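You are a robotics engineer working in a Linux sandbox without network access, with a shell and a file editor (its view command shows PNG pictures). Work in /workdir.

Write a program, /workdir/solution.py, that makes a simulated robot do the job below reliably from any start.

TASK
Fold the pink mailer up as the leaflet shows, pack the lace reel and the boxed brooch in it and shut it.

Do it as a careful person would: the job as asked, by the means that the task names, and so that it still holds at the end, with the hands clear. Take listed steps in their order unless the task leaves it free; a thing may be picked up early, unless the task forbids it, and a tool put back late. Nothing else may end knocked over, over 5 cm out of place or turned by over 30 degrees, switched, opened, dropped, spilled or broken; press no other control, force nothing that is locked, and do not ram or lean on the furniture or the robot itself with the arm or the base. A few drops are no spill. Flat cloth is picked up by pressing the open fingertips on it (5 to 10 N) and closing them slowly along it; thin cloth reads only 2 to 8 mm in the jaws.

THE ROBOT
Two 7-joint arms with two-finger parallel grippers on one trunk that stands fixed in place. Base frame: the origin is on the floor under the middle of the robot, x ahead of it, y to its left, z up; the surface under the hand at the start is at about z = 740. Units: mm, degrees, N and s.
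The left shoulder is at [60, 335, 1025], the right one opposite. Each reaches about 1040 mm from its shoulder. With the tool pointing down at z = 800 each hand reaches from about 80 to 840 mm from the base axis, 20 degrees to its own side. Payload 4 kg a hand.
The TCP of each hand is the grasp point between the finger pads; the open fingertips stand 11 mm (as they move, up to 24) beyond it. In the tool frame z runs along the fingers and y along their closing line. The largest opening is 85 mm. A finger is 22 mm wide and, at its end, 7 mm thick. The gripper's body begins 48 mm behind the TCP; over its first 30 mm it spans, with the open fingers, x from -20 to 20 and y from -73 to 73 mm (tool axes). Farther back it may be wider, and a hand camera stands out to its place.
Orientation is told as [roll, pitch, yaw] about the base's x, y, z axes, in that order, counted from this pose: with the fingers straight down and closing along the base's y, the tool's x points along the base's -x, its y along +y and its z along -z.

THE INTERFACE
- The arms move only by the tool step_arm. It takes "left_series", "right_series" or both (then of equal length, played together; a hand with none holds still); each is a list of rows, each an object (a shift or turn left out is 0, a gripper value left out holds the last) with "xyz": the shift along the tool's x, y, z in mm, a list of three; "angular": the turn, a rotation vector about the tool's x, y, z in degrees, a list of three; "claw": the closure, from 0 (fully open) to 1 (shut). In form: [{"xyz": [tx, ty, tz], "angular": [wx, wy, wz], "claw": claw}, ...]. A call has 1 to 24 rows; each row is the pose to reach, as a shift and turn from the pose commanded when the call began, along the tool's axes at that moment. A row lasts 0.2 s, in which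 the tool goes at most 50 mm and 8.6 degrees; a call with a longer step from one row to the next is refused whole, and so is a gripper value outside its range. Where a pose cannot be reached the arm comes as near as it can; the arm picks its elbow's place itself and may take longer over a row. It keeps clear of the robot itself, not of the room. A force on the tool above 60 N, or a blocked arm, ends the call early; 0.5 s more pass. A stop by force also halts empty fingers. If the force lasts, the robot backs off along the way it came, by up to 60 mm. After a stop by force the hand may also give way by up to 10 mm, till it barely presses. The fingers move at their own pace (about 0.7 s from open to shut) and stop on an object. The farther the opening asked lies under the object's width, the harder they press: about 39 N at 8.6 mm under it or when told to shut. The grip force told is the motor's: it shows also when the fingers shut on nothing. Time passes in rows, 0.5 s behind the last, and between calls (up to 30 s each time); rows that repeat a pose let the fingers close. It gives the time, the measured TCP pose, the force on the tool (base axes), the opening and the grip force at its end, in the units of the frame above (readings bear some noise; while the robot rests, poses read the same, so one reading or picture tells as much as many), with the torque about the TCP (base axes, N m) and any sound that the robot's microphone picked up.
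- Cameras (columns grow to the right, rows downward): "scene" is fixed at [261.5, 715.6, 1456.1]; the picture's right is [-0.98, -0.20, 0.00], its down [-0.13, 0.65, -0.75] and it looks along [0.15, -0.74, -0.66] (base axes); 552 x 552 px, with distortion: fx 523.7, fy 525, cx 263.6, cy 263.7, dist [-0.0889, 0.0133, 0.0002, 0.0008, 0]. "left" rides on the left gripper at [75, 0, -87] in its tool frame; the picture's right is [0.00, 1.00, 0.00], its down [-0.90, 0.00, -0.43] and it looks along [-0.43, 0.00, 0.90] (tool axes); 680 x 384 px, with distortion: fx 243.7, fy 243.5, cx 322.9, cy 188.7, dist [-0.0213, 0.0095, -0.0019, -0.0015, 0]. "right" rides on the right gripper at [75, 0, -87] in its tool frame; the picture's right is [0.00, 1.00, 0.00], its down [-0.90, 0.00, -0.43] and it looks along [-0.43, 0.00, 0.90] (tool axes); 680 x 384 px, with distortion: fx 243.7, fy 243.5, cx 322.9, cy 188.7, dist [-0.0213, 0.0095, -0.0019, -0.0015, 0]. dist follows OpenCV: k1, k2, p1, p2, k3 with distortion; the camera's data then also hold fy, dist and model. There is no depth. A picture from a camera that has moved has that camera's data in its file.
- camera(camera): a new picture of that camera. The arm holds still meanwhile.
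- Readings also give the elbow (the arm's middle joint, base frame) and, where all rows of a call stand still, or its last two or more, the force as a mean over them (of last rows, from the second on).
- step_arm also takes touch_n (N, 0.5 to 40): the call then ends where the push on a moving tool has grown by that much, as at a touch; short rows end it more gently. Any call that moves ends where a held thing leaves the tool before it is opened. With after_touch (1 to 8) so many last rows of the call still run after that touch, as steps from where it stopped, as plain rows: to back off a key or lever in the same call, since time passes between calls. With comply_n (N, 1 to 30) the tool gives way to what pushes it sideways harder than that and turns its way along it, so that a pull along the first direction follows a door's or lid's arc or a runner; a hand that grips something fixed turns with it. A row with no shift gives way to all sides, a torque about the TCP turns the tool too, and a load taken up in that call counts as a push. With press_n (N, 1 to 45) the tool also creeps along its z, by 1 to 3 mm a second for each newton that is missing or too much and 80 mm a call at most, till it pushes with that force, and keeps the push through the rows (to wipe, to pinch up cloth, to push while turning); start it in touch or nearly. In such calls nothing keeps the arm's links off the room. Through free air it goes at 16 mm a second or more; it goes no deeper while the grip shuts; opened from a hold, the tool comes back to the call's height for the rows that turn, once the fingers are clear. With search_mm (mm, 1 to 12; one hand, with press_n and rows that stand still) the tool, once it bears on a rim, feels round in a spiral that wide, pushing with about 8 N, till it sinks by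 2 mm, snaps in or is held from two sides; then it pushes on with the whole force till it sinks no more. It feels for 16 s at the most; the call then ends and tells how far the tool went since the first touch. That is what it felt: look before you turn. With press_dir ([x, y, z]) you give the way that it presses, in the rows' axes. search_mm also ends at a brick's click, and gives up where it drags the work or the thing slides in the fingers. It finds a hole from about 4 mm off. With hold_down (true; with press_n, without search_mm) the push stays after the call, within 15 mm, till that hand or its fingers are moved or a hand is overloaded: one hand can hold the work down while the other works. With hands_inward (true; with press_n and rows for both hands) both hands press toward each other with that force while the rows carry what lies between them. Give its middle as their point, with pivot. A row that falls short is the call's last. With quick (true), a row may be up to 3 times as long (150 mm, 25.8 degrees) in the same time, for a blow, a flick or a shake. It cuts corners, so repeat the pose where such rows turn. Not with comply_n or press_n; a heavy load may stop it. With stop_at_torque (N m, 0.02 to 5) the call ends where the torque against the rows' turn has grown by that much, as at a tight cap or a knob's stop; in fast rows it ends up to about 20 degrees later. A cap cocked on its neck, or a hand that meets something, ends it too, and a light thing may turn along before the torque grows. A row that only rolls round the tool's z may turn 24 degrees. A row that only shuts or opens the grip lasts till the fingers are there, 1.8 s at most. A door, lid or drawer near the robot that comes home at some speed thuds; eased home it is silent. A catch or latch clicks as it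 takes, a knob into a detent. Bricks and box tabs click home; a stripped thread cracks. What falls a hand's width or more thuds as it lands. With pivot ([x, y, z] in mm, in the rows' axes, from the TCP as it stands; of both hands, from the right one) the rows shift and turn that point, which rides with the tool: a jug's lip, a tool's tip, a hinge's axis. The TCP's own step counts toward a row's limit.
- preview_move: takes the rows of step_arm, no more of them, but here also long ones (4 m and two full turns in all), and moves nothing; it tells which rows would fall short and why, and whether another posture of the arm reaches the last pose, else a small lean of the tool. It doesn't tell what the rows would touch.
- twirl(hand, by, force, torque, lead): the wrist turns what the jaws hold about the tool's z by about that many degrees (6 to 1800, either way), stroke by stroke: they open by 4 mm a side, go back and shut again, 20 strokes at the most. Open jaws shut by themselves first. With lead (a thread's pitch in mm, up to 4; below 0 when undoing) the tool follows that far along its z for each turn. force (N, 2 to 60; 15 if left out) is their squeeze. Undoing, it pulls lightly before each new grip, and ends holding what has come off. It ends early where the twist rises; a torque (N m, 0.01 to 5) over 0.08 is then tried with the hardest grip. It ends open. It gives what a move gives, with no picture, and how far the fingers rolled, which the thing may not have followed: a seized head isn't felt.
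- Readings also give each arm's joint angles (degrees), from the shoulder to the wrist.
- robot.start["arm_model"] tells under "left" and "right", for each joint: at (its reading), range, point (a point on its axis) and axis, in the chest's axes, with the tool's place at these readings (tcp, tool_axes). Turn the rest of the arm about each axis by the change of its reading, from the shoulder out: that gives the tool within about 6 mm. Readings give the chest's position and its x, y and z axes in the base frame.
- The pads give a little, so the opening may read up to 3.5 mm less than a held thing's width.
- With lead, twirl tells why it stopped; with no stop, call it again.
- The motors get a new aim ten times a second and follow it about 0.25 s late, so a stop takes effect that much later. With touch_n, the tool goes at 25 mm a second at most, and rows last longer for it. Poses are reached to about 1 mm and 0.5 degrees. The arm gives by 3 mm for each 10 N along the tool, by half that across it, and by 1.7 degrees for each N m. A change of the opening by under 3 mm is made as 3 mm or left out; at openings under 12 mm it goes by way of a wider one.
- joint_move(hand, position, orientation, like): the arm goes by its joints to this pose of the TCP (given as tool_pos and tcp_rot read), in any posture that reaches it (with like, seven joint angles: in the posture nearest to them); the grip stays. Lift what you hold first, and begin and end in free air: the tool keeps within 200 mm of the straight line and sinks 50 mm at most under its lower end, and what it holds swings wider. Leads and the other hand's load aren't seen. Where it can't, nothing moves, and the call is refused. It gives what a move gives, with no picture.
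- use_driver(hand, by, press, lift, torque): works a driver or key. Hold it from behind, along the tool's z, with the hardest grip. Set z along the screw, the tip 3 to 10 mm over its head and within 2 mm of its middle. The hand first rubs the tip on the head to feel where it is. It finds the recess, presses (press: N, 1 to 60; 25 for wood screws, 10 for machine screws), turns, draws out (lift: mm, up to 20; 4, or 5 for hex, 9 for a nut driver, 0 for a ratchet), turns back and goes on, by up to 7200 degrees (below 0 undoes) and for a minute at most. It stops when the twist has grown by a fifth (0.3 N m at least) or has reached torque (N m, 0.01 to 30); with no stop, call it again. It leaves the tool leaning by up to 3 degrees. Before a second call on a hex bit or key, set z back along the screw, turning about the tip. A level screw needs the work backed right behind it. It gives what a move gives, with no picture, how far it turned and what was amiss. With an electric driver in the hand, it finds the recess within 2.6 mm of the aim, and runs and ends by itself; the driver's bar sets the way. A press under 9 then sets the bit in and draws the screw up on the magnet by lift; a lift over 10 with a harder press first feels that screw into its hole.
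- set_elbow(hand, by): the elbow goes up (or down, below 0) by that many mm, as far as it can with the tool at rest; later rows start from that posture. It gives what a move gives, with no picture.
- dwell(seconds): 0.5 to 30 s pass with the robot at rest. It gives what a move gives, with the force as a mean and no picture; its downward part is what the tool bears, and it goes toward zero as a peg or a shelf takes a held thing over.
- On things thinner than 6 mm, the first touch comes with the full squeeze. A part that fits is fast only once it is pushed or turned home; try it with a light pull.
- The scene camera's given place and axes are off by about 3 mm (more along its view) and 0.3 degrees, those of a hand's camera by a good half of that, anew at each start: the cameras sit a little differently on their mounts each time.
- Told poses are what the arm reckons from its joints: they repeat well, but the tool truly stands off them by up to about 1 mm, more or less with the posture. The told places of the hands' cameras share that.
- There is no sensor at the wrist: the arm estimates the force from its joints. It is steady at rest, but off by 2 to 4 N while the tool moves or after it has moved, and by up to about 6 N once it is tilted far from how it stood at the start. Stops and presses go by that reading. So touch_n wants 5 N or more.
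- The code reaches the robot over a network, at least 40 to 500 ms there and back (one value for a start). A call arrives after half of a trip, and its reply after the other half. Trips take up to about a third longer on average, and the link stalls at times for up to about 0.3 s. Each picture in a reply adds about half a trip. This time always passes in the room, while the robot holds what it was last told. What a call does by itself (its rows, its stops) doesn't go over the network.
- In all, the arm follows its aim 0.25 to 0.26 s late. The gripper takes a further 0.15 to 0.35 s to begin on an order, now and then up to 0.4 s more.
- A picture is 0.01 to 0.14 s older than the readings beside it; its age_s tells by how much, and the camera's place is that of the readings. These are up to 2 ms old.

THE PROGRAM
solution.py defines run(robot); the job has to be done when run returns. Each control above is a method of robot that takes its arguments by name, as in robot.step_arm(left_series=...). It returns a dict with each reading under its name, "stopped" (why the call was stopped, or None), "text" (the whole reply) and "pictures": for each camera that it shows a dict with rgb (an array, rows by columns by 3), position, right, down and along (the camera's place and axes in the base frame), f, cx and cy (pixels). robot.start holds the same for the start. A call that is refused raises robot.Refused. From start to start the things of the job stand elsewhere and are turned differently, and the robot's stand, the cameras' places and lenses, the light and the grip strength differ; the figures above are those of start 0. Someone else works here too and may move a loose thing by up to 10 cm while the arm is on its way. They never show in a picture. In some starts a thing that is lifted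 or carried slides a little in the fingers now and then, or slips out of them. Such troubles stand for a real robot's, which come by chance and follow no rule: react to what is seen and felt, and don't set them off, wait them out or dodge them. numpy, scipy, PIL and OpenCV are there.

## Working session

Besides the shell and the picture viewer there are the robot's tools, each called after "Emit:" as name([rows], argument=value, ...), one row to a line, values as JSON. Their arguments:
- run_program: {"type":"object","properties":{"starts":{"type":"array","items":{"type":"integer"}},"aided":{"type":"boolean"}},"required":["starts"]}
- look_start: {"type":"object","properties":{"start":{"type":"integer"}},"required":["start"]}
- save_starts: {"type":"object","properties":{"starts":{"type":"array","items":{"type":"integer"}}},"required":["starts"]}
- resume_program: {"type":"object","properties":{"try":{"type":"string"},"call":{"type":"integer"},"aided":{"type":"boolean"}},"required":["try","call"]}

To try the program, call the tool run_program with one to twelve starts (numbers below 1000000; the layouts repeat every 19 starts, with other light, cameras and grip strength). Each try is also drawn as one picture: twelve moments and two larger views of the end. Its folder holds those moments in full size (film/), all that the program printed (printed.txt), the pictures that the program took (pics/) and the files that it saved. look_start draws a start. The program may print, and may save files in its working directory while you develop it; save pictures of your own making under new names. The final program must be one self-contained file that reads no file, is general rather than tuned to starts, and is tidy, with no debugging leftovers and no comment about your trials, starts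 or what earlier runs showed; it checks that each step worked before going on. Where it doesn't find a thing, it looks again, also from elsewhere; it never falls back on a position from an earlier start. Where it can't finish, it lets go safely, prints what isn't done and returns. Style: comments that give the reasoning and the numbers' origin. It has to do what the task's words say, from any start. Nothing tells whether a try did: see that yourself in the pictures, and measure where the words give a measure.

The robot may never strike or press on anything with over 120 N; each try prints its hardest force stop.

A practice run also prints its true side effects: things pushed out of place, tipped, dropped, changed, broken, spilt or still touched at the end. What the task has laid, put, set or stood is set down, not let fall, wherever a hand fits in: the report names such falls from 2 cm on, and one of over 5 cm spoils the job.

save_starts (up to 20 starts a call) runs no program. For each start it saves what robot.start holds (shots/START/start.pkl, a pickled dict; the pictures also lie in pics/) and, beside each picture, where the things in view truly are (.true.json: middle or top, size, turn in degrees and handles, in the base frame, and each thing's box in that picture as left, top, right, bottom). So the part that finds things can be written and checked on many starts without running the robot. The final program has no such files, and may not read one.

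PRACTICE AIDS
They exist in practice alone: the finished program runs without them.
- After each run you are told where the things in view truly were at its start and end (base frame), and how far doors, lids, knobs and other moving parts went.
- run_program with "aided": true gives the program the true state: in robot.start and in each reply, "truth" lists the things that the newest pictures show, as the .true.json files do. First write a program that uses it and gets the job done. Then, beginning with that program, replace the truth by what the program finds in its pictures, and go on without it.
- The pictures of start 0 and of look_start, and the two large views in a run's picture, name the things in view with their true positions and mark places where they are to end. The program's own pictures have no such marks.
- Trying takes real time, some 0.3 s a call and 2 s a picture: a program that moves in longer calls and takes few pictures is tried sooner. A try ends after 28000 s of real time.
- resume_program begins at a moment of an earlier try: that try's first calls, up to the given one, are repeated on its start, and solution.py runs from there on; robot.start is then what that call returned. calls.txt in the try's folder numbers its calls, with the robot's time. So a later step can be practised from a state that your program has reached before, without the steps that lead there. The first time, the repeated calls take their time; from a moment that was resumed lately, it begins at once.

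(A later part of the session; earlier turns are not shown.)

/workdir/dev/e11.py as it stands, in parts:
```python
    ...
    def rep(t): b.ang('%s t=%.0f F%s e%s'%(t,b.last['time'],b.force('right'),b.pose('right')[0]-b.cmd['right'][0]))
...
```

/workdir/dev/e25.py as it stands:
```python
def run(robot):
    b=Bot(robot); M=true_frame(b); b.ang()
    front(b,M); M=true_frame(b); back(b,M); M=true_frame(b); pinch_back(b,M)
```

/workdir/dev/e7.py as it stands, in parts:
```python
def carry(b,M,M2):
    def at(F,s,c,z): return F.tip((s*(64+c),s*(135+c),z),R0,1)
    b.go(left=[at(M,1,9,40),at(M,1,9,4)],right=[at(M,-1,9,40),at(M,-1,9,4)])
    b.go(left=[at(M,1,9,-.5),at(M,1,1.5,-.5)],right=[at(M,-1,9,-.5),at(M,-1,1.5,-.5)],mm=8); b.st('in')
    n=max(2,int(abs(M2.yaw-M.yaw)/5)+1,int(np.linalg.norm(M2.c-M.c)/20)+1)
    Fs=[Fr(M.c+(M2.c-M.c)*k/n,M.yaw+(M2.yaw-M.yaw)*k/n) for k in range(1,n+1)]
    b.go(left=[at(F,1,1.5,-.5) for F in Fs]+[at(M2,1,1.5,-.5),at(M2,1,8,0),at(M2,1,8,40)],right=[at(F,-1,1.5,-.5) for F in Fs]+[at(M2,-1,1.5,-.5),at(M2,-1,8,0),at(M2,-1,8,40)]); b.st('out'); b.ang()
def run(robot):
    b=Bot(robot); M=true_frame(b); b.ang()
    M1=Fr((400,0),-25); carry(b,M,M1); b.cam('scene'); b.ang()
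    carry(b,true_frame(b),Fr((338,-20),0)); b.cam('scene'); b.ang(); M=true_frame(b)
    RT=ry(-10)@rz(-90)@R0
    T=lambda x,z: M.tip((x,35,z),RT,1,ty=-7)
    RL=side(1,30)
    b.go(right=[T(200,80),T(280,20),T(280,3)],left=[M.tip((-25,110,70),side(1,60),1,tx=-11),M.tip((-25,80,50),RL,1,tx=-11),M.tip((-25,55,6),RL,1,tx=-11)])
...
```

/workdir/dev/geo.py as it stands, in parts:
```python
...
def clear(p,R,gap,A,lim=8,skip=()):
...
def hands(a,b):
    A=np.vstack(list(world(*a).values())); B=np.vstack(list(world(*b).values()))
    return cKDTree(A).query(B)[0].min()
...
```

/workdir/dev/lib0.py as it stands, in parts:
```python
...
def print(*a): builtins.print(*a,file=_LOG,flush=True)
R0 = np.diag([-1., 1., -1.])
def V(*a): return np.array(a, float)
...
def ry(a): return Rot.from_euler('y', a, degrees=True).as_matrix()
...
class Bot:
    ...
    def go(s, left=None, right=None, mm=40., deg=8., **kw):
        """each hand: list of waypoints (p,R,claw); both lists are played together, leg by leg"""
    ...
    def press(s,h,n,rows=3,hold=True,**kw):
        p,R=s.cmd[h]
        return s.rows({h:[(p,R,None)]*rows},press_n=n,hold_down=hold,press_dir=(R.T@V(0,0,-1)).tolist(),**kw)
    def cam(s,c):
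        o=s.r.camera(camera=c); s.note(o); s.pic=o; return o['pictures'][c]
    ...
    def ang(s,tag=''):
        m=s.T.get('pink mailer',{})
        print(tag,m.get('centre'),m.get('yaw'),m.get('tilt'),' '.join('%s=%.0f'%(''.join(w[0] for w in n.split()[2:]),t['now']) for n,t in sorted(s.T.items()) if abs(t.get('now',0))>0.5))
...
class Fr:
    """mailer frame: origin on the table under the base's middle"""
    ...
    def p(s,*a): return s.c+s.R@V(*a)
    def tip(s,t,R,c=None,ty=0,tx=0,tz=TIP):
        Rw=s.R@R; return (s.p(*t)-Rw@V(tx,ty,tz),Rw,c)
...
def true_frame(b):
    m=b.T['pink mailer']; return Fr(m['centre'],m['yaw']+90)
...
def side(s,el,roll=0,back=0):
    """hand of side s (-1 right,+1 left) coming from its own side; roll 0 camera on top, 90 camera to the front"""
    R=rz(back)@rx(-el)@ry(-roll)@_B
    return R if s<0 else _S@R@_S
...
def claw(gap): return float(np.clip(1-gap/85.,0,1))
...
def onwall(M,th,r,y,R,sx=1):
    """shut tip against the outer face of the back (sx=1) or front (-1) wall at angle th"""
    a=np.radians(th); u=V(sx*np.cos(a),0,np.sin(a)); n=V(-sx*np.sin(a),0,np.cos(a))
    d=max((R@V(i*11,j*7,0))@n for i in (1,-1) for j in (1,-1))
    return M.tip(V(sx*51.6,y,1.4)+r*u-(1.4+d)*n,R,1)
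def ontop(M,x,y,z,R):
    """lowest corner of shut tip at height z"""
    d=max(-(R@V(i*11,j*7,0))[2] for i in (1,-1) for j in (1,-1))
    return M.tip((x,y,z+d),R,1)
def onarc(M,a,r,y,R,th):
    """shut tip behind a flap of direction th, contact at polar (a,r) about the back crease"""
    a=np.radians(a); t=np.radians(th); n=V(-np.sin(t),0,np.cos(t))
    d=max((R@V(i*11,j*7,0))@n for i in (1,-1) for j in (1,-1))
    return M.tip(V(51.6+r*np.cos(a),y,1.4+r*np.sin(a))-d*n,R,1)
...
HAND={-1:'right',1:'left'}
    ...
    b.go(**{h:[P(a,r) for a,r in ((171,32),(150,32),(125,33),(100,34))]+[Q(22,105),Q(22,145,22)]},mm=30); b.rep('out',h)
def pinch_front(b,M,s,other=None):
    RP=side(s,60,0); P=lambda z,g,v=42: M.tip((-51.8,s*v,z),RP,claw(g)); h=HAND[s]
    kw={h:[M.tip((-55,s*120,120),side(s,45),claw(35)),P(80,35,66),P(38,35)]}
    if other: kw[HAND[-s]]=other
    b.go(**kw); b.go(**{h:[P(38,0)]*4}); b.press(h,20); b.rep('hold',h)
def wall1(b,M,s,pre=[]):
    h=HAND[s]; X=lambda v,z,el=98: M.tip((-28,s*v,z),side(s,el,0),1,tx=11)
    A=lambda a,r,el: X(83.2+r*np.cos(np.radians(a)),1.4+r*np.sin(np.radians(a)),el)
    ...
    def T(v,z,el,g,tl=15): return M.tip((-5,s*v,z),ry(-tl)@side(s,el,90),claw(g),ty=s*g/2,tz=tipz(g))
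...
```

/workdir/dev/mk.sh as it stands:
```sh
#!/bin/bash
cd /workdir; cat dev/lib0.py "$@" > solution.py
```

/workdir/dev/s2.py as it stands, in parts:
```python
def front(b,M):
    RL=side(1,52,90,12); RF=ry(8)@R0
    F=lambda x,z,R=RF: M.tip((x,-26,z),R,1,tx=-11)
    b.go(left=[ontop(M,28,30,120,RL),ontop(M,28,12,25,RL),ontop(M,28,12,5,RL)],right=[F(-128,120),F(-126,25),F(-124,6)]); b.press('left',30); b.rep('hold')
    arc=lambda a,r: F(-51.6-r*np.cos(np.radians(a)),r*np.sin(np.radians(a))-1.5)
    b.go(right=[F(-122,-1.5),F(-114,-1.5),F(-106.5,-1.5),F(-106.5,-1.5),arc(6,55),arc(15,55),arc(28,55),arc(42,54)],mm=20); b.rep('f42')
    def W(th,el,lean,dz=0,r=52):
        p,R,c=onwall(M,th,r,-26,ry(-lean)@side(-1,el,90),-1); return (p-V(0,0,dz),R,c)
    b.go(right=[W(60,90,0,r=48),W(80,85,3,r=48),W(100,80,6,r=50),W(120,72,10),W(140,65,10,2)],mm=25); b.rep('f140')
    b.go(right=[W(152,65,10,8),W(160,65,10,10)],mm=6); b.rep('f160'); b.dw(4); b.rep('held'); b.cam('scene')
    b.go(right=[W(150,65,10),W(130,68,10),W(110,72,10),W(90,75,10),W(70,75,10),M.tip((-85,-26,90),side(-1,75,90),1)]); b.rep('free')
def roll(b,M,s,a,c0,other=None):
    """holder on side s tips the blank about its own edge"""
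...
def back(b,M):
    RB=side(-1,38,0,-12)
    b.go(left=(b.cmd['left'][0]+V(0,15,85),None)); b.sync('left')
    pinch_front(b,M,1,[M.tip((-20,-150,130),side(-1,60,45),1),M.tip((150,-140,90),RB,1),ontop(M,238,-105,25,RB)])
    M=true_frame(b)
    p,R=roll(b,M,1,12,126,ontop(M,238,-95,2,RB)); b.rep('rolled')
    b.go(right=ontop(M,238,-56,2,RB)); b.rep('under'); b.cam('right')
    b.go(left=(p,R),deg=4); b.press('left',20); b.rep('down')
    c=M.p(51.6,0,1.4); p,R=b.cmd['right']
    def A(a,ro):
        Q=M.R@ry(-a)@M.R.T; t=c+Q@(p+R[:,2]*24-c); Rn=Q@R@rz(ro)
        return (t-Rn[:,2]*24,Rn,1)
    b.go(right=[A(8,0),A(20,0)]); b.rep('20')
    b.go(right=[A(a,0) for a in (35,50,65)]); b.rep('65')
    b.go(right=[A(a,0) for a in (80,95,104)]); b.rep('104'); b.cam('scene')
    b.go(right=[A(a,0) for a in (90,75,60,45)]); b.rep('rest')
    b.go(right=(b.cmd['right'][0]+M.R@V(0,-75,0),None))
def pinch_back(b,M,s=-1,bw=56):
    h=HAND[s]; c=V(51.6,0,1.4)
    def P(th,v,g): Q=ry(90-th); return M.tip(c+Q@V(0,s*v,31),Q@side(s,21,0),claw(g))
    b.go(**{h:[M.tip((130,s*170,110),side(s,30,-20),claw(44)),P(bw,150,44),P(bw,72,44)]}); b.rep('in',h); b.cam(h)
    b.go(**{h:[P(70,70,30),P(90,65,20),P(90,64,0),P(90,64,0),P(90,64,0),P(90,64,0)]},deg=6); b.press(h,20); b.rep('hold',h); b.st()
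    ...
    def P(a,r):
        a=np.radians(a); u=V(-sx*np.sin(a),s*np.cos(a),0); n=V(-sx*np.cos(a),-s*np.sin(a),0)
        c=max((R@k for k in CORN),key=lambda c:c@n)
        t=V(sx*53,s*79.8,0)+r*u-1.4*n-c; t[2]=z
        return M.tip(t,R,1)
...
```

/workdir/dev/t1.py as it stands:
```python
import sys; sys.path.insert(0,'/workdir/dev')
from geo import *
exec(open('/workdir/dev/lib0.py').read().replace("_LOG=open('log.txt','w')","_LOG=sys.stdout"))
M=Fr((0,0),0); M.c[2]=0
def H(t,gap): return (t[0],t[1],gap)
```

Emit:
resume_program(try="runs/035_start0", call=2, aided=true)

```text
start 0: the program ran to its end; ended at 16 s after 11 calls; force stops 0; side effects: mailer is still touched; picture: runs/036_start0/film.png
truly, at the start (base frame, mm): pink mailer middle [376.0, -24.0, 741.0], turned -91.0 degrees; lace reel middle [366.0, 316.0, 749.0], turned -76.0 degrees; pink mailer inside top [380.0, -24.0, 743.0], turned -91.0 degrees; boxed brooch middle [427.0, -339.0, 749.0], turned 124.0 degrees; pink mailer right back ear middle [455.0, -128.0, 741.0], turned to 0.0 degrees (shut 90.0, open 0.0); pink mailer right inner wall middle [373.0, -208.0, 741.0], turned to -0.0 degrees (shut 90.0, open 0.0); pink mailer right lid wing middle [538.0, -122.0, 741.0], turned to 0.0 degrees (shut 90.0, open 0.0); pink mailer right wall top middle [373.0, -174.0, 741.0], turned to -0.0 degrees (shut 90.0, open 0.0); pink mailer left inner wall middle [379.0, 160.0, 741.0], turned to -0.0 degrees (shut 90.0, open 0.0); pink mailer left wall top middle [378.0, 126.0, 741.0], turned to -0.0 degrees (shut 90.0, open 0.0); pink mailer left back ear middle [459.0, 77.0, 741.0], turned to 0.0 degrees (shut 90.0, open 0.0); pink mailer left outer wall middle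 [378.0, 91.0, 741.0], turned to -0.0 degrees (shut 90.0, open 0.0); pink mailer right outer wall middle [374.0, -139.0, 741.0], turned to -0.0 degrees (shut 90.0, open 0.0); pink mailer left lid wing middle [542.0, 68.0, 741.0], turned to 0.0 degrees (shut 90.0, open 0.0); pink mailer left front ear middle [296.0, 80.0, 741.0], turned to -0.0 degrees (shut 90.0, open 0.0); pink mailer back wall middle [459.0, -26.0, 741.0], turned to -0.0 degrees (shut 90.0, open 0.0)
truly, at the end (base frame, mm): pink mailer middle [381.0, -26.0, 741.0], turned -90.0 degrees; lace reel middle [366.0, 316.0, 749.0], turned -76.0 degrees; pink mailer inside top [385.0, -26.0, 743.0], turned -90.0 degrees; boxed brooch middle [427.0, -339.0, 749.0], turned 124.0 degrees; pink mailer back wall middle [464.0, -25.0, 742.0], turned to 0.1 degrees (shut 90.0, open 0.0); pink mailer front wall middle [298.0, -26.0, 741.0], turned to -0.0 degrees (shut 90.0, open 0.0); pink mailer left back ear middle [462.0, 77.0, 742.0], turned to 0.1 degrees (shut 90.0, open 0.0); pink mailer left outer wall middle [380.0, 89.0, 742.0], turned to 0.1 degrees (shut 90.0, open 0.0); pink mailer right front ear middle [300.0, -129.0, 742.0], turned to 0.0 degrees (shut 90.0, open 0.0); pink mailer left wall top middle [380.0, 124.0, 742.0], turned to -0.0 degrees (shut 90.0, open 0.0); pink mailer left front ear middle [299.0, 76.0, 741.0], turned to 0.0 degrees (shut 90.0, open 0.0); pink mailer lid middle [545.0, -25.0, 742.0], turned to -0.1 degrees (shut 90.0, open 0.0); pink mailer right back ear middle [463.0, -128.0, 742.0], turned to 0.1 degrees (shut 90.0, open 0.0); pink mailer right outer wall middle [381.0, -141.0, 742.0], turned to 0.5 degrees (shut 90.0, open 0.0); pink mailer left lid wing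 middle [545.0, 70.0, 742.0], turned to -0.0 degrees (shut 90.0, open 0.0); pink mailer left inner wall middle [380.0, 158.0, 742.0], turned to -0.0 degrees (shut 90.0, open 0.0)
truly, parts that move: pink mailer right back ear turns from 90 (shut) to 0 (open) degrees: 0 at the start, 0 to 0.1 on the way, 0.1 at the end; pink mailer right inner wall turns from 90 (shut) to 0 (open) degrees: -0 at the start, -0 to -0 on the way, -0 at the end; pink mailer right lid wing turns from 90 (shut) to 0 (open) degrees: 0 at the start, 0 to 0 on the way, 0 at the end; pink mailer right wall top turns from 90 (shut) to 0 (open) degrees: -0 at the start, -0 to -0 on the way, -0 at the end; pink mailer left inner wall turns from 90 (shut) to 0 (open) degrees: -0 at the start, -0 to -0 on the way, -0 at the end; pink mailer left wall top turns from 90 (shut) to 0 (open) degrees: -0 at the start, -0 to -0 on the way, -0 at the end; pink mailer left back ear turns from 90 (shut) to 0 (open) degrees: 0 at the start, 0 to 0.1 on the way, 0.1 at the end; pink mailer left outer wall turns from 90 (shut) to 0 (open) degrees: -0 at the start, -0 to 0.1 on the way, 0.1 at the end
```

```bash
cd /workdir; dev/L
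```

```text
/workdir/runs/036_start0
 [376.0, -24.0, 741.0] -91.0 0 
down t=7 F[-1.6  0.4  4.5] e[-0.   0.4  1.3] [376.0, -24.0, 741.0] -91.0 0 
w t=8 F[-12.8   0.2   7. ] e[-5.9 -1.1  1.4] [377.0, -25.0, 741.0] -90.0 0 
w t=9 F[-15.1  -1.4   8.3] e[-7.7 -1.5  1.4] [379.0, -25.0, 741.0] -90.0 0 
w t=10 F[-11.7  -0.7   0.7] e[-6.5 -1.9 -1.7] [380.0, -25.0, 741.0] -90.0 0 
w t=11 F[-11.6  -0.1  -0.5] e[-6.3 -2.3 -1.5] [380.0, -25.0, 741.0] -90.0 0 fw=4
w t=12 F[-11.8  -1.2   0.2] e[-6.1 -2.6 -1.8] [380.0, -26.0, 741.0] -90.0 0 fw=7
w t=14 F[-10.4  -1.2  -0.3] e[-6.7 -2.2 -1.5] [380.0, -26.0, 741.0] -90.0 0 fw=12
w t=15 F[ 0.5  0.3 -0.4] e[ 0.4 -0.4 -0.7] [381.0, -26.0, 741.0] -90.0 0 
w t=16 F[-0.3  0.6  0.5] e[-0.7  0.1  0.5] [381.0, -26.0, 741.0] -90.0 0 
```

```bash
cd /workdir; cat > /tmp/t.py <<'E'
exec(open('/workdir/dev/t1.py').read())
for el,ro,bk,y in ((52,90,12,12),(45,90,12,20),(42,90,15,25),(40,90,0,25)):
  RL=side(1,el,ro,bk); L=H(ontop(M,20,y,2.8,RL),0)
  for a in (20,28,35):
    R=ry(a+3)@R0; r=H(M.tip((-51.6-60*np.cos(np.radians(a)),-26,60*np.sin(np.radians(a))),R,1,tx=-11),0)
    print(el,ro,bk,a,'hands %.0f'%hands(L,r),'| L',clear(*L,dict(fw=a),skip=('base',)))
  for th in (140,150,160):
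    r=H(onwall(M,th,52,-26,ry(-10)@side(-1,65,90),-1),0); print('   ',th,'hands %.0f'%hands(L,r),clear(*L,dict(fw=th,lfe={140:-10,150:-35,160:-70}[th]),skip=('base',)))
E
python3 /tmp/t.py
```

```text
52 90 12 20 hands 35 | L pad-table 3
52 90 12 28 hands 27 | L pad-table 3
52 90 12 35 hands 23 | L pad-table 3
    140 hands 36 pad-table 3
    150 hands 32 pad-table 3, pad-fw 6, link-fw 5
    160 hands 28 pad-table 3, pad-fw 1, link-fw 5
45 90 12 20 hands 54 | L pad-table 3
45 90 12 28 hands 48 | L pad-table 3
45 90 12 35 hands 36 | L pad-table 3
    140 hands 48 pad-table 3
    150 hands 42 pad-table 3, pad-fw 7, link-fw 5
    160 hands 38 pad-table 3, pad-fw 1, link-fw 3
42 90 15 20 hands 65 | L pad-table 2
42 90 15 28 hands 57 | L pad-table 2
42 90 15 35 hands 45 | L pad-table 2
    140 hands 53 pad-table 2
    150 hands 47 pad-table 2, pad-fw 8, link-fw 7
    160 hands 43 pad-table 2, pad-fw 1, link-fw 4
40 90 0 20 hands 59 | L pad-table 2
40 90 0 28 hands 53 | L pad-table 2
40 90 0 35 hands 42 | L pad-table 2
    140 hands 51 pad-table 2, link-fw 4, link-lfe 5, palm-lfe 5
    150 hands 45 pad-table 2, pad-fw 6, link-fw -1, link-lfe -0, palm-lfe 3
    160 hands 41 pad-table 2, pad-fw 1, link-fw -1, link-lfe -1, palm-lfe 3
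```

```bash
cd /workdir; python3 - <<'E'
s=open('dev/s2.py').read()
a=s.index('def front'); e=s.index("    def W(th,el,lean")
s=s[:a]+'''def A_(b,k):
    for n,t in b.T.items():
        if ''.join(w[0] for w in n.split()[2:])==k and 'now' in t: return t['now']
def need(b,k,lo,hi=999):
    if not lo<=A_(b,k)<=hi: raise SystemExit
def front(b,M):
    RL=side(1,47,90,15)
    F=lambda x,z,lean=8: M.tip((x,-26,z),ry(lean)@R0,1,tx=-11)
    b.go(left=[ontop(M,24,30,120,RL),ontop(M,24,15,25,RL),ontop(M,24,15,5,RL)],right=[F(-128,120),F(-126,25),F(-124,6)]); b.press('left',32); b.rep('hold')
    arc=lambda a,r,lean: F(-51.6-r*np.cos(np.radians(a)),r*np.sin(np.radians(a))-1.5,lean)
    b.go(right=[F(-122,-1.5),F(-114,-1.5),F(-105,-1.5),F(-105,-1.5),arc(5,53.5,12),arc(12,53.5,18),arc(20,53.5,26),arc(30,53.5,35)],mm=20,deg=4); b.rep('f30')
    b.go(right=[arc(18,55,24),arc(12,70,12),F(-125,1.5,0)],mm=20); b.rep('set'); need(b,'fw',8)
    b.go(right=[F(-106,1.5,0),arc(15,55,0),arc(30,53,0),arc(45,50,0)],mm=20); b.rep('f45'); need(b,'fw',35)
'''+s[e:]
s=s.replace("b.rep('free')\ndef roll","b.rep('free'); need(b,'fw',80)\ndef roll")
open('dev/s2.py','w').write(s)
E
cat > /tmp/t.py <<'E'
exec(open('/workdir/dev/t1.py').read())
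# arc poses under the tuck: wrist distance
for x0 in (360,400,470):
  Mx=Fr((x0,0),0); RB=side(-1,38,0,-12); p,R,_=ontop(Mx,238,-56,2,RB); c=Mx.p(51.6,0,1.4)
  for k in (1,.7,.5,0):
    o=[]
    for a in (0,30,60,90,104):
      t=c+ry(-a)@(p+R[:,2]*24-c); Rn=ry(-a*k)@R; o.append(round(np.linalg.norm(t-Rn[:,2]*333.5-V(60,-335,1025))))
    print(x0,k,o)
E
python3 /tmp/t.py
```

```text
360 1 [489, 360, 241, 206, 237]
360 0.7 [489, 385, 260, 146, 131]
360 0.5 [489, 403, 290, 160, 107]
360 0 [489, 455, 393, 308, 264]
400 1 [528, 400, 280, 234, 258]
400 0.7 [528, 424, 300, 184, 160]
400 0.5 [528, 443, 329, 200, 145]
400 0 [528, 495, 432, 346, 301]
470 1 [598, 470, 348, 291, 304]
470 0.7 [598, 494, 369, 251, 219]
470 0.5 [598, 513, 399, 270, 214]
470 0 [598, 565, 500, 413, 368]
```

```bash
cd /workdir; python3 - <<'E'
s=open('dev/s2.py').read()
a=s.index("    c=M.p(51.6,0,1.4); p,R=b.cmd['right']"); e=s.index("    b.go(right=[A(8,0)")
s=s[:a]+"    A=lambda a,ro: onarc(M,a+5,187,-55,side(-1,38-a*.08,a*.85,-12+a*.2),a+5)\n"+s[e:]
s=s.replace("(80,95,104)","(80,92,101)").replace("b.rep('20')","b.rep('20'); need(b,'bw',12)")
open('dev/s2.py','w').write(s)
E
dev/mk.sh dev/s2.py dev/e25.py
```

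```text
(no output)
```

Emit:
run_program(starts=[0], aided=true)

```text
start 0: the program ran to its end; ended at 10 s after 4 calls; force stops 0; side effects: mailer is still touched; picture: runs/037_start0/film.png
truly, at the start (base frame, mm): pink mailer middle [376.0, -24.0, 741.0], turned -91.0 degrees; lace reel middle [366.0, 316.0, 749.0], turned -76.0 degrees; pink mailer inside top [380.0, -24.0, 743.0], turned -91.0 degrees; boxed brooch middle [427.0, -339.0, 749.0], turned 124.0 degrees; pink mailer right back ear middle [455.0, -128.0, 741.0], turned to 0.0 degrees (shut 90.0, open 0.0); pink mailer right inner wall middle [373.0, -208.0, 741.0], turned to -0.0 degrees (shut 90.0, open 0.0); pink mailer right lid wing middle [538.0, -122.0, 741.0], turned to 0.0 degrees (shut 90.0, open 0.0); pink mailer right wall top middle [373.0, -174.0, 741.0], turned to -0.0 degrees (shut 90.0, open 0.0); pink mailer left inner wall middle [379.0, 160.0, 741.0], turned to -0.0 degrees (shut 90.0, open 0.0); pink mailer left wall top middle [378.0, 126.0, 741.0], turned to -0.0 degrees (shut 90.0, open 0.0); pink mailer left back ear middle [459.0, 77.0, 741.0], turned to 0.0 degrees (shut 90.0, open 0.0); pink mailer left outer wall middle [378.0, 91.0, 741.0], turned to -0.0 degrees (shut 90.0, open 0.0); pink mailer right outer wall middle [374.0, -139.0, 741.0], turned to -0.0 degrees (shut 90.0, open 0.0); pink mailer left lid wing middle [542.0, 68.0, 741.0], turned to 0.0 degrees (shut 90.0, open 0.0); pink mailer left front ear middle [296.0, 80.0, 741.0], turned to -0.0 degrees (shut 90.0, open 0.0); pink mailer back wall middle [459.0, -26.0, 741.0], turned to -0.0 degrees (shut 90.0, open 0.0)
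truly, at the end (base frame, mm): pink mailer middle [378.0, -25.0, 741.0], turned -90.0 degrees; lace reel middle [366.0, 316.0, 749.0], turned -76.0 degrees; pink mailer inside top [382.0, -25.0, 743.0], turned -90.0 degrees; boxed brooch middle [427.0, -339.0, 749.0], turned 124.0 degrees; pink mailer front wall middle [296.0, -25.0, 742.0], turned to 0.0 degrees (shut 90.0, open 0.0); pink mailer back wall middle [462.0, -25.0, 742.0], turned to 0.1 degrees (shut 90.0, open 0.0); pink mailer left outer wall middle [378.0, 90.0, 742.0], turned to 0.3 degrees (shut 90.0, open 0.0); pink mailer left back ear middle [460.0, 77.0, 742.0], turned to 0.1 degrees (shut 90.0, open 0.0); pink mailer right front ear middle [297.0, -128.0, 742.0], turned to 0.0 degrees (shut 90.0, open 0.0); pink mailer left wall top middle [378.0, 125.0, 742.0], turned to -0.0 degrees (shut 90.0, open 0.0); pink mailer left front ear middle [297.0, 77.0, 742.0], turned to 0.0 degrees (shut 90.0, open 0.0); pink mailer lid middle [543.0, -25.0, 742.0], turned to -0.1 degrees (shut 90.0, open 0.0); pink mailer right back ear middle [460.0, -128.0, 742.0], turned to 0.0 degrees (shut 90.0, open 0.0); pink mailer right outer wall middle [379.0, -140.0, 742.0], turned to 0.5 degrees (shut 90.0, open 0.0); pink mailer left lid wing middle [543.0, 70.0, 742.0], turned to -0.0 degrees (shut 90.0, open 0.0); pink mailer left inner wall middle [378.0, 158.0, 742.0], turned to -0.0 degrees (shut 90.0, open 0.0)
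truly, parts that move: pink mailer right back ear turns from 90 (shut) to 0 (open) degrees: 0 at the start, 0 to 0 on the way, 0 at the end; pink mailer right inner wall turns from 90 (shut) to 0 (open) degrees: -0 at the start, -0 to -0 on the way, -0 at the end; pink mailer right lid wing turns from 90 (shut) to 0 (open) degrees: 0 at the start, 0 to 0 on the way, 0 at the end; pink mailer right wall top turns from 90 (shut) to 0 (open) degrees: -0 at the start, -0 to -0 on the way, -0 at the end; pink mailer left inner wall turns from 90 (shut) to 0 (open) degrees: -0 at the start, -0 to -0 on the way, -0 at the end; pink mailer left wall top turns from 90 (shut) to 0 (open) degrees: -0 at the start, -0 to -0 on the way, -0 at the end; pink mailer left back ear turns from 90 (shut) to 0 (open) degrees: 0 at the start, 0 to 0.1 on the way, 0.1 at the end; pink mailer left outer wall turns from 90 (shut) to 0 (open) degrees: -0 at the start, -0 to 0.3 on the way, 0.3 at the end
```

```bash
cd /workdir; dev/L
```

```text
/workdir/runs/037_start0
 [376.0, -24.0, 741.0] -91.0 0 
hold t=5 F[-1.2  0.4  2.1] e[-0.4  0.3  0.2] [376.0, -24.0, 741.0] -91.0 0 
f30 t=8 F[-2.3  2.4 -0.1] e[-0.1  0.5  1.2] [378.0, -25.0, 741.0] -90.0 0 
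set t=10 F[-0.4  0.6  0.3] e[-0.3  0.   0.5] [378.0, -25.0, 741.0] -90.0 0 
```

```bash
cd /workdir; cat > dev/e26.py <<'E'
def run(robot):
    b=Bot(robot); b.cam('scene'); b.ang()
    for name,R1,kw,l0,k,r0 in (('rot',R0,dict(tx=-11),8,1,53),('lean20',R0,dict(tx=-11),20,0,53),('lean0',R0,dict(tx=-11),0,0,53),('yface',side(-1,90,0),dict(ty=7),10,1,53)):
        M=true_frame(b); print(name, R1@V(kw.get('tx',0),kw.get('ty',0),0))
        F=lambda x,z,lean=l0: M.tip((x,-26,z),ry(lean)@R1,1,**kw)
        arc=lambda a,r: F(-51.6-r*np.cos(np.radians(a)),r*np.sin(np.radians(a))-1.5,l0+k*a)
        b.go(right=[F(-125,10),F(-122,-1.5),F(-116,-1.5)]); b.rep('down')
        for a in (0,5,9,13,17,22,30):
            b.go(right=arc(a,r0),mm=20); b.rep(a)
            if a>8 and A_(b,'fw')<2: break
        else: break
        b.go(right=F(-125,30))
E
dev/mk.sh dev/s2.py dev/e26.py
```

```text
(no output)
```

Emit:
resume_program(try="runs/037_start0", call=2, aided=true)

```text
start 0: the program ran to its end; ended at 27 s after 19 calls; force stops 0; side effects: mailer is still touched; mailer front is still touched; picture: runs/038_start0/film.png
truly, at the start (base frame, mm): pink mailer middle [376.0, -24.0, 741.0], turned -91.0 degrees; lace reel middle [366.0, 316.0, 749.0], turned -76.0 degrees; pink mailer inside top [380.0, -24.0, 743.0], turned -91.0 degrees; boxed brooch middle [427.0, -339.0, 749.0], turned 124.0 degrees; pink mailer right back ear middle [455.0, -128.0, 741.0], turned to 0.0 degrees (shut 90.0, open 0.0); pink mailer right inner wall middle [373.0, -208.0, 741.0], turned to -0.0 degrees (shut 90.0, open 0.0); pink mailer right lid wing middle [538.0, -122.0, 741.0], turned to 0.0 degrees (shut 90.0, open 0.0); pink mailer right wall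 top middle [373.0, -174.0, 741.0], turned to -0.0 degrees (shut 90.0, open 0.0); pink mailer left inner wall middle [379.0, 160.0, 741.0], turned to -0.0 degrees (shut 90.0, open 0.0); pink mailer left wall top middle [378.0, 126.0, 741.0], turned to -0.0 degrees (shut 90.0, open 0.0); pink mailer left back ear middle [459.0, 77.0, 741.0], turned to 0.0 degrees (shut 90.0, open 0.0); pink mailer left outer wall middle [378.0, 91.0, 741.0], turned to -0.0 degrees (shut 90.0, open 0.0); pink mailer right outer wall middle [374.0, -139.0, 741.0], turned to -0.0 degrees (shut 90.0, open 0.0); pink mailer left lid wing middle [542.0, 68.0, 741.0], turned to 0.0 degrees (shut 90.0, open 0.0); pink mailer left front ear middle [296.0, 80.0, 741.0], turned to -0.0 degrees (shut 90.0, open 0.0); pink mailer back wall middle [459.0, -26.0, 741.0], turned to -0.0 degrees (shut 90.0, open 0.0)
truly, at the end (base frame, mm): pink mailer middle [384.0, -27.0, 741.0], turned -87.0 degrees; lace reel middle [366.0, 316.0, 749.0], turned -76.0 degrees; pink mailer inside top [388.0, -27.0, 743.0], turned -87.0 degrees; boxed brooch middle [427.0, -339.0, 749.0], turned 124.0 degrees; pink mailer front wall middle [303.0, -30.0, 752.0], turned to 20.5 degrees (shut 90.0, open 0.0); pink mailer back wall middle [467.0, -23.0, 742.0], turned to 0.2 degrees (shut 90.0, open 0.0); pink mailer left outer wall middle [379.0, 88.0, 742.0], turned to 0.5 degrees (shut 90.0, open 0.0); pink mailer left back ear middle [461.0, 79.0, 742.0], turned to 0.1 degrees (shut 90.0, open 0.0); pink mailer right front ear middle [309.0, -133.0, 752.0], turned to 0.5 degrees (shut 90.0, open 0.0); pink mailer left wall top middle [377.0, 123.0, 742.0], turned to -0.1 degrees (shut 90.0, open 0.0); pink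 mailer left front ear middle [300.0, 72.0, 752.0], turned to 0.0 degrees (shut 90.0, open 0.0); pink mailer lid middle [548.0, -20.0, 742.0], turned to -0.2 degrees (shut 90.0, open 0.0); pink mailer right back ear middle [470.0, -126.0, 742.0], turned to 0.4 degrees (shut 90.0, open 0.0); pink mailer right outer wall middle [389.0, -142.0, 742.0], turned to 0.8 degrees (shut 90.0, open 0.0); pink mailer left lid wing middle [544.0, 75.0, 742.0], turned to -0.0 degrees (shut 90.0, open 0.0); pink mailer left inner wall middle [376.0, 157.0, 742.0], turned to -0.0 degrees (shut 90.0, open 0.0)
truly, parts that move: pink mailer right back ear turns from 90 (shut) to 0 (open) degrees: 0 at the start, 0 to 0.4 on the way, 0.4 at the end; pink mailer right inner wall turns from 90 (shut) to 0 (open) degrees: -0 at the start, -0 to -0 on the way, -0 at the end; pink mailer right lid wing turns from 90 (shut) to 0 (open) degrees: 0 at the start, 0 to 0 on the way, 0 at the end; pink mailer right wall top turns from 90 (shut) to 0 (open) degrees: -0 at the start, -0 to -0 on the way, -0 at the end; pink mailer left inner wall turns from 90 (shut) to 0 (open) degrees: -0 at the start, -0 to -0 on the way, -0 at the end; pink mailer left wall top turns from 90 (shut) to 0 (open) degrees: -0 at the start, -0.1 to -0 on the way, -0.1 at the end; pink mailer left back ear turns from 90 (shut) to 0 (open) degrees: 0 at the start, 0 to 0.1 on the way, 0.1 at the end; pink mailer left outer wall turns from 90 (shut) to 0 (open) degrees: -0 at the start, -0 to 0.9 on the way, 0.5 at the end
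```

```bash
cd /workdir; dev/L
```

```text
/workdir/runs/038_start0
 [376.0, -24.0, 741.0] -91.0 0 
rot [11.  0.  0.]
down t=7 F[-2.3  1.3  4.8] e[-0.5 -0.6  1.3] [376.0, -24.0, 741.0] -91.0 0 
0 t=8 F[-14.1  -1.3   9.6] e[-6.4 -2.2  1.3] [378.0, -25.0, 741.0] -90.0 0 low=1
5 t=9 F[-10.7  -1.6   1.3] e[-6.  -2.3 -1.8] [379.0, -25.0, 741.0] -90.0 0 fw=1 low=1
9 t=10 F[0.2 0.8 1.7] e[ 0.7 -0.5 -0.7] [379.0, -25.0, 741.0] -90.0 0 fw=1 low=1
lean20 [11.  0.  0.]
down t=13 F[-4.3  1.6  6.1] e[-1.5 -0.4  1.1] [379.0, -25.0, 741.0] -90.0 0 fw=1 low=1
0 t=14 F[-16.9   2.5   8.5] e[-9.  -1.   1.4] [380.0, -26.0, 741.0] -90.0 0 low=1
5 t=15 F[-12.2   1.    4.9] e[-6.3 -1.9 -0.7] [381.0, -26.0, 741.0] -89.0 0 low=1
9 t=16 F[-2.   0.4 -0.1] e[ 0.5 -0.3 -0.3] [381.0, -26.0, 741.0] -89.0 0 low=1
lean0 [11.  0.  0.]
down t=19 F[-3.3  0.3  7.6] e[-0.9 -0.4  1.2] [381.0, -26.0, 741.0] -89.0 0 low=1
0 t=20 F[-19.4   1.8  10.1] e[-8.4 -0.4  1.3] [381.0, -26.0, 741.0] -89.0 0 low=1
5 t=21 F[-13.1   0.4   0.4] e[-6.5 -2.6 -2.2] [383.0, -27.0, 741.0] -88.0 0 fw=1 row=1
9 t=22 F[-12.9  -1.2  -0.8] e[-6.8 -2.3 -2. ] [383.0, -27.0, 741.0] -88.0 0 fw=4 row=1
13 t=23 F[-13.7  -3.7  -0.3] e[-6.8 -2.7 -2.2] [383.0, -27.0, 741.0] -88.0 0 fw=7 row=1
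17 t=24 F[-13.6  -3.    1. ] e[-7.  -2.7 -2.1] [383.0, -27.0, 741.0] -88.0 0 fw=11 row=1
22 t=25 F[-13.3  -3.1  -0.1] e[-7.4 -3.  -2. ] [384.0, -27.0, 741.0] -88.0 0 fw=15 row=1
30 t=26 F[-15.8  -1.6   1. ] e[-8.  -3.4 -2.1] [384.0, -27.0, 741.0] -88.0 0 fw=20 row=1
```

```bash
cd /workdir; python3 - <<'E'
s=open('dev/s2.py').read()
a=s.index("    arc=lambda a,r,lean"); e=s.index("    def W(th,el,lean")
s=s[:a]+'''    arc=lambda a,r: F(-51.6-r*np.cos(np.radians(a)),r*np.sin(np.radians(a))-1.5)
    b.go(right=[F(-122,-1.5),F(-114,-1.5),F(-103,-1.5),F(-103,-1.5),arc(6,51.5),arc(15,51.5),arc(26,51.5),arc(40,51.5)],mm=20); b.rep('f30')
    b.go(right=[arc(28,53),arc(18,58),arc(12,72),F(-125,1.5)],mm=20); b.rep('set'); need(b,'fw',6)
    b.go(right=[F(-105,1.5),arc(15,53),arc(30,52),arc(45,50)],mm=20); b.rep('f45'); need(b,'fw',35)
'''+s[e:]
s=s.replace("lean=8: M.tip","lean=1.5: M.tip").replace("b.press('left',32)","b.press('left',40)")
open('dev/s2.py','w').write(s)
E
dev/mk.sh dev/s2.py dev/e25.py
```

```text
(no output)
```

Emit:
run_program(starts=[0], aided=true)

```text
start 0: the program ran to its end; ended at 9 s after 4 calls; force stops 0; side effects: mailer is still touched; picture: runs/039_start0/film.png
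truly, at the start (base frame, mm): pink mailer middle [376.0, -24.0, 741.0], turned -91.0 degrees; lace reel middle [366.0, 316.0, 749.0], turned -76.0 degrees; pink mailer inside top [380.0, -24.0, 743.0], turned -91.0 degrees; boxed brooch middle [427.0, -339.0, 749.0], turned 124.0 degrees; pink mailer right back ear middle [455.0, -128.0, 741.0], turned to 0.0 degrees (shut 90.0, open 0.0); pink mailer right inner wall middle [373.0, -208.0, 741.0], turned to -0.0 degrees (shut 90.0, open 0.0); pink mailer right lid wing middle [538.0, -122.0, 741.0], turned to 0.0 degrees (shut 90.0, open 0.0); pink mailer right wall top middle [373.0, -174.0, 741.0], turned to -0.0 degrees (shut 90.0, open 0.0); pink mailer left inner wall middle [379.0, 160.0, 741.0], turned to -0.0 degrees (shut 90.0, open 0.0); pink mailer left wall top middle [378.0, 126.0, 741.0], turned to -0.0 degrees (shut 90.0, open 0.0); pink mailer left back ear middle [459.0, 77.0, 741.0], turned to 0.0 degrees (shut 90.0, open 0.0); pink mailer left outer wall middle [378.0, 91.0, 741.0], turned to -0.0 degrees (shut 90.0, open 0.0); pink mailer right outer wall middle [374.0, -139.0, 741.0], turned to -0.0 degrees (shut 90.0, open 0.0); pink mailer left lid wing middle [542.0, 68.0, 741.0], turned to 0.0 degrees (shut 90.0, open 0.0); pink mailer left front ear middle [296.0, 80.0, 741.0], turned to -0.0 degrees (shut 90.0, open 0.0); pink mailer back wall middle [459.0, -26.0, 741.0], turned to -0.0 degrees (shut 90.0, open 0.0)
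truly, at the end (base frame, mm): pink mailer middle [380.0, -26.0, 741.0], turned -90.0 degrees; lace reel middle [366.0, 316.0, 749.0], turned -76.0 degrees; pink mailer inside top [384.0, -26.0, 743.0], turned -90.0 degrees; boxed brooch middle [427.0, -339.0, 749.0], turned 124.0 degrees; pink mailer front wall middle [297.0, -26.0, 742.0], turned to 0.0 degrees (shut 90.0, open 0.0); pink mailer back wall middle [463.0, -25.0, 742.0], turned to 0.4 degrees (shut 90.0, open 0.0); pink mailer left outer wall middle [379.0, 89.0, 742.0], turned to 0.7 degrees (shut 90.0, open 0.0); pink mailer left back ear middle [461.0, 78.0, 742.0], turned to 0.1 degrees (shut 90.0, open 0.0); pink mailer right front ear middle [299.0, -129.0, 742.0], turned to 0.2 degrees (shut 90.0, open 0.0); pink mailer left wall top middle [379.0, 124.0, 742.0], turned to -0.0 degrees (shut 90.0, open 0.0); pink mailer left front ear middle [298.0, 76.0, 742.0], turned to 0.0 degrees (shut 90.0, open 0.0); pink mailer lid middle [545.0, -24.0, 742.0], turned to -0.2 degrees (shut 90.0, open 0.0); pink mailer right back ear middle [463.0, -127.0, 742.0], turned to 0.4 degrees (shut 90.0, open 0.0); pink mailer right outer wall middle [381.0, -141.0, 742.0], turned to 0.7 degrees (shut 90.0, open 0.0); pink mailer left lid wing middle [544.0, 71.0, 742.0], turned to -0.0 degrees (shut 90.0, open 0.0); pink mailer left inner wall middle [379.0, 158.0, 743.0], turned to -0.0 degrees (shut 90.0, open 0.0)
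truly, parts that move: pink mailer right back ear turns from 90 (shut) to 0 (open) degrees: 0 at the start, 0 to 0.4 on the way, 0.4 at the end; pink mailer right inner wall turns from 90 (shut) to 0 (open) degrees: -0 at the start, -0 to -0 on the way, -0 at the end; pink mailer right lid wing turns from 90 (shut) to 0 (open) degrees: 0 at the start, 0 to 0 on the way, 0 at the end; pink mailer right wall top turns from 90 (shut) to 0 (open) degrees: -0 at the start, -0 to -0 on the way, -0 at the end; pink mailer left inner wall turns from 90 (shut) to 0 (open) degrees: -0 at the start, -0 to -0 on the way, -0 at the end; pink mailer left wall top turns from 90 (shut) to 0 (open) degrees: -0 at the start, -0 to -0 on the way, -0 at the end; pink mailer left back ear turns from 90 (shut) to 0 (open) degrees: 0 at the start, 0 to 0.1 on the way, 0.1 at the end; pink mailer left outer wall turns from 90 (shut) to 0 (open) degrees: -0 at the start, -0 to 0.8 on the way, 0.7 at the end
```

```bash
cd /workdir; dev/L
```

```text
/workdir/runs/039_start0
 [376.0, -24.0, 741.0] -91.0 0 
hold t=5 F[-0.1  0.   1.7] e[-0.5 -0.3  0.1] [376.0, -24.0, 741.0] -91.0 0 
f30 t=7 F[-1.5  0.2 -1. ] e[ 0.1 -0.1  0.4] [380.0, -26.0, 741.0] -90.0 0 low=1 row=1
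set t=9 F[0.4 0.4 1. ] e[ 0.   0.3 -0.5] [380.0, -26.0, 741.0] -90.0 0 low=1 row=1
```

```bash
cd /workdir; python3 - <<'E'
s=open('dev/s2.py').read()
a=s.index("def front"); e=s.index("    def W(th,el,lean")
s=s[:a]+'''def carry(b,M,M2):
    def at(F,s,c,z): return F.tip((s*(64+c),s*(135+c),z),R0,1)
    b.go(left=[at(M,1,9,40),at(M,1,9,4)],right=[at(M,-1,9,40),at(M,-1,9,4)])
    b.go(left=[at(M,1,9,-.5),at(M,1,1.5,-.5)],right=[at(M,-1,9,-.5),at(M,-1,1.5,-.5)],mm=8)
    n=max(2,int(abs(M2.yaw-M.yaw)/5)+1,int(np.linalg.norm(M2.c-M.c)/20)+1)
    Fs=[Fr(M.c+(M2.c-M.c)*k/n,M.yaw+(M2.yaw-M.yaw)*k/n) for k in range(1,n+1)]
    b.go(left=[at(F,1,1.5,-.5) for F in Fs]+[at(M2,1,1.5,-.5),at(M2,1,8,0),at(M2,1,8,40)],right=[at(F,-1,1.5,-.5) for F in Fs]+[at(M2,-1,1.5,-.5),at(M2,-1,8,0),at(M2,-1,8,40)]); b.rep('carried')
def front(b,M):
    RL=side(1,47,90,15)
    F=lambda x,z,lean=-12: M.tip((x,-26,z),ry(lean)@R0,1,tx=-11)
    b.go(left=[ontop(M,24,60,60,RL),ontop(M,24,15,25,RL),ontop(M,24,15,5,RL)],right=[F(-128,50),F(-124,25),F(-120,-20)]); b.press('left',30); b.rep('hold')
    arc=lambda a,d=20: F(-51.6-62*np.cos(np.radians(a))+d*.21+5,62*np.sin(np.radians(a))-d)
    b.go(right=[arc(a) for a in (0,0,8,16,26,38,50)],mm=20); b.rep('f50'); need(b,'fw',35)
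'''+s[e:]
s=s.replace("W(60,90,0,r=48),W(80,85,3,r=48),W(100,80,6,r=50),W(120,72,10),W(140,65,10,2)","W(65,90,10,r=44),W(80,88,8,r=48),W(100,85,8,r=50),W(120,80,8),W(140,78,8,2)")
s=s.replace("W(152,65,10,8),W(160,65,10,10)","W(152,78,8,8),W(160,78,8,10)").replace("[W(150,65,10),W(130,68,10),W(110,72,10),W(90,75,10),W(70,75,10),M.tip((-85,-26,90),side(-1,75,90),1)]","[W(th,80,8) for th in (150,130,110,90,70)]+[M.tip((-85,-26,90),side(-1,80,90),1)]")
s=s.replace("pinch_front(b,M,1,[M.tip((-20,-150,130),side(-1,60,45),1)","pinch_front(b,M,1,[M.tip((30,-120,130),side(-1,70,45),1)")
s=s.replace("side(-1,38-a*.08,a*.85,-12+a*.2)","side(-1,38-a*.08,a*.85,-12+a*.3)")
s+='''
def pinch_front(b,M,s,other=None):
    RP=side(s,80,0); P=lambda z,g,v=38: M.tip((-51.8,s*v,z),RP,claw(g)); h=HAND[s]
    kw={h:[M.tip((-10,s*60,110),side(s,70,45),claw(35)),P(85,35,48),P(36,35)]}
    if other: kw[HAND[-s]]=other
    b.go(**kw); b.go(**{h:[P(36,0)]*4}); b.rep('hold',h)
'''
open('dev/s2.py','w').write(s)
E
cat > dev/e25.py <<'E'
def run(robot):
    b=Bot(robot); M=true_frame(b); b.ang(); carry(b,M,Fr((338,-20),0)); M=true_frame(b)
    front(b,M); M=true_frame(b); back(b,M); M=true_frame(b); pinch_back(b,M)
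E
dev/mk.sh dev/s2.py dev/e25.py
```

```text
(no output)
```

Emit:
run_program(starts=[0], aided=true)

```text
start 0: the program ran to its end; ended at 13 s after 6 calls; force stops 1, the hardest at 60 N; side effects: mailer is still touched; picture: runs/040_start0/film.png
truly, at the start (base frame, mm): pink mailer middle [376.0, -24.0, 741.0], turned -91.0 degrees; lace reel middle [366.0, 316.0, 749.0], turned -76.0 degrees; pink mailer inside top [380.0, -24.0, 743.0], turned -91.0 degrees; boxed brooch middle [427.0, -339.0, 749.0], turned 124.0 degrees; pink mailer right back ear middle [455.0, -128.0, 741.0], turned to 0.0 degrees (shut 90.0, open 0.0); pink mailer right inner wall middle [373.0, -208.0, 741.0], turned to -0.0 degrees (shut 90.0, open 0.0); pink mailer right lid wing middle [538.0, -122.0, 741.0], turned to 0.0 degrees (shut 90.0, open 0.0); pink mailer right wall top middle [373.0, -174.0, 741.0], turned to -0.0 degrees (shut 90.0, open 0.0); pink mailer left inner wall middle [379.0, 160.0, 741.0], turned to -0.0 degrees (shut 90.0, open 0.0); pink mailer left wall top middle [378.0, 126.0, 741.0], turned to -0.0 degrees (shut 90.0, open 0.0); pink mailer left back ear middle [459.0, 77.0, 741.0], turned to 0.0 degrees (shut 90.0, open 0.0); pink mailer left outer wall middle [378.0, 91.0, 741.0], turned to -0.0 degrees (shut 90.0, open 0.0); pink mailer right outer wall middle [374.0, -139.0, 741.0], turned to -0.0 degrees (shut 90.0, open 0.0); pink mailer left lid wing middle [542.0, 68.0, 741.0], turned to 0.0 degrees (shut 90.0, open 0.0); pink mailer left front ear middle [296.0, 80.0, 741.0], turned to -0.0 degrees (shut 90.0, open 0.0); pink mailer back wall middle [459.0, -26.0, 741.0], turned to -0.0 degrees (shut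 90.0, open 0.0)
truly, at the end (base frame, mm): pink mailer middle [357.0, -20.0, 741.0], turned -86.0 degrees; lace reel middle [366.0, 316.0, 749.0], turned -76.0 degrees; pink mailer inside top [361.0, -20.0, 743.0], turned -86.0 degrees; boxed brooch middle [427.0, -339.0, 749.0], turned 124.0 degrees; pink mailer front wall middle [274.0, -27.0, 742.0], turned to 0.0 degrees (shut 90.0, open 0.0); pink mailer back wall middle [440.0, -14.0, 742.0], turned to 0.1 degrees (shut 90.0, open 0.0); pink mailer left outer wall middle [348.0, 94.0, 742.0], turned to 0.4 degrees (shut 90.0, open 0.0); pink mailer left back ear middle [430.0, 88.0, 742.0], turned to 1.2 degrees (shut 90.0, open 0.0); pink mailer right front ear middle [283.0, -129.0, 742.0], turned to 0.2 degrees (shut 90.0, open 0.0); pink mailer left wall top middle [345.0, 129.0, 742.0], turned to -0.1 degrees (shut 90.0, open 0.0); pink mailer left front ear middle [267.0, 76.0, 742.0], turned to 0.0 degrees (shut 90.0, open 0.0); pink mailer lid middle [521.0, -8.0, 742.0], turned to -0.1 degrees (shut 90.0, open 0.0); pink mailer right back ear middle [446.0, -116.0, 742.0], turned to 0.7 degrees (shut 90.0, open 0.0); pink mailer right outer wall middle [365.0, -135.0, 742.0], turned to 0.5 degrees (shut 90.0, open 0.0); pink mailer left inner wall middle [343.0, 163.0, 742.0], turned to -0.0 degrees (shut 90.0, open 0.0); pink mailer left lid wing middle [513.0, 87.0, 742.0], turned to 0.2 degrees (shut 90.0, open 0.0)
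truly, parts that move: pink mailer right back ear turns from 90 (shut) to 0 (open) degrees: 0 at the start, 0 to 0.7 on the way, 0.7 at the end; pink mailer right inner wall turns from 90 (shut) to 0 (open) degrees: -0 at the start, -0 to -0 on the way, 0 at the end; pink mailer right lid wing turns from 90 (shut) to 0 (open) degrees: 0 at the start, 0 to 0 on the way, 0 at the end; pink mailer right wall top turns from 90 (shut) to 0 (open) degrees: -0 at the start, -0 to -0 on the way, 0 at the end; pink mailer left inner wall turns from 90 (shut) to 0 (open) degrees: -0 at the start, -0 to -0 on the way, -0 at the end; pink mailer left wall top turns from 90 (shut) to 0 (open) degrees: -0 at the start, -0.1 to -0 on the way, -0.1 at the end; pink mailer left back ear turns from 90 (shut) to 0 (open) degrees: 0 at the start, 0 to 1.2 on the way, 1.2 at the end; pink mailer left outer wall turns from 90 (shut) to 0 (open) degrees: -0 at the start, -0 to 0.4 on the way, 0.4 at the end
```

```bash
cd /workdir; dev/L
```

```text
/workdir/runs/040_start0
 [376.0, -24.0, 741.0] -91.0 0 
carried t=6 F[0.9 1.2 0.6] e[-0.1  0.2  0.3] [345.0, -20.0, 742.0] -88.0 0 
hold t=10 F[ 0.  -1.9  1.5] e[-0.4 -0.5  0.1] [345.0, -20.0, 741.0] -88.0 0 
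  stopped: stopped in row 7 (left hand): the force on the tool passed its limit at 60 N (the readings
f50 t=13 F[ 0.4 -0.6  1.7] e[0. 0. 0.] [357.0, -20.0, 741.0] -86.0 0 lbe=1 rbe=1
```

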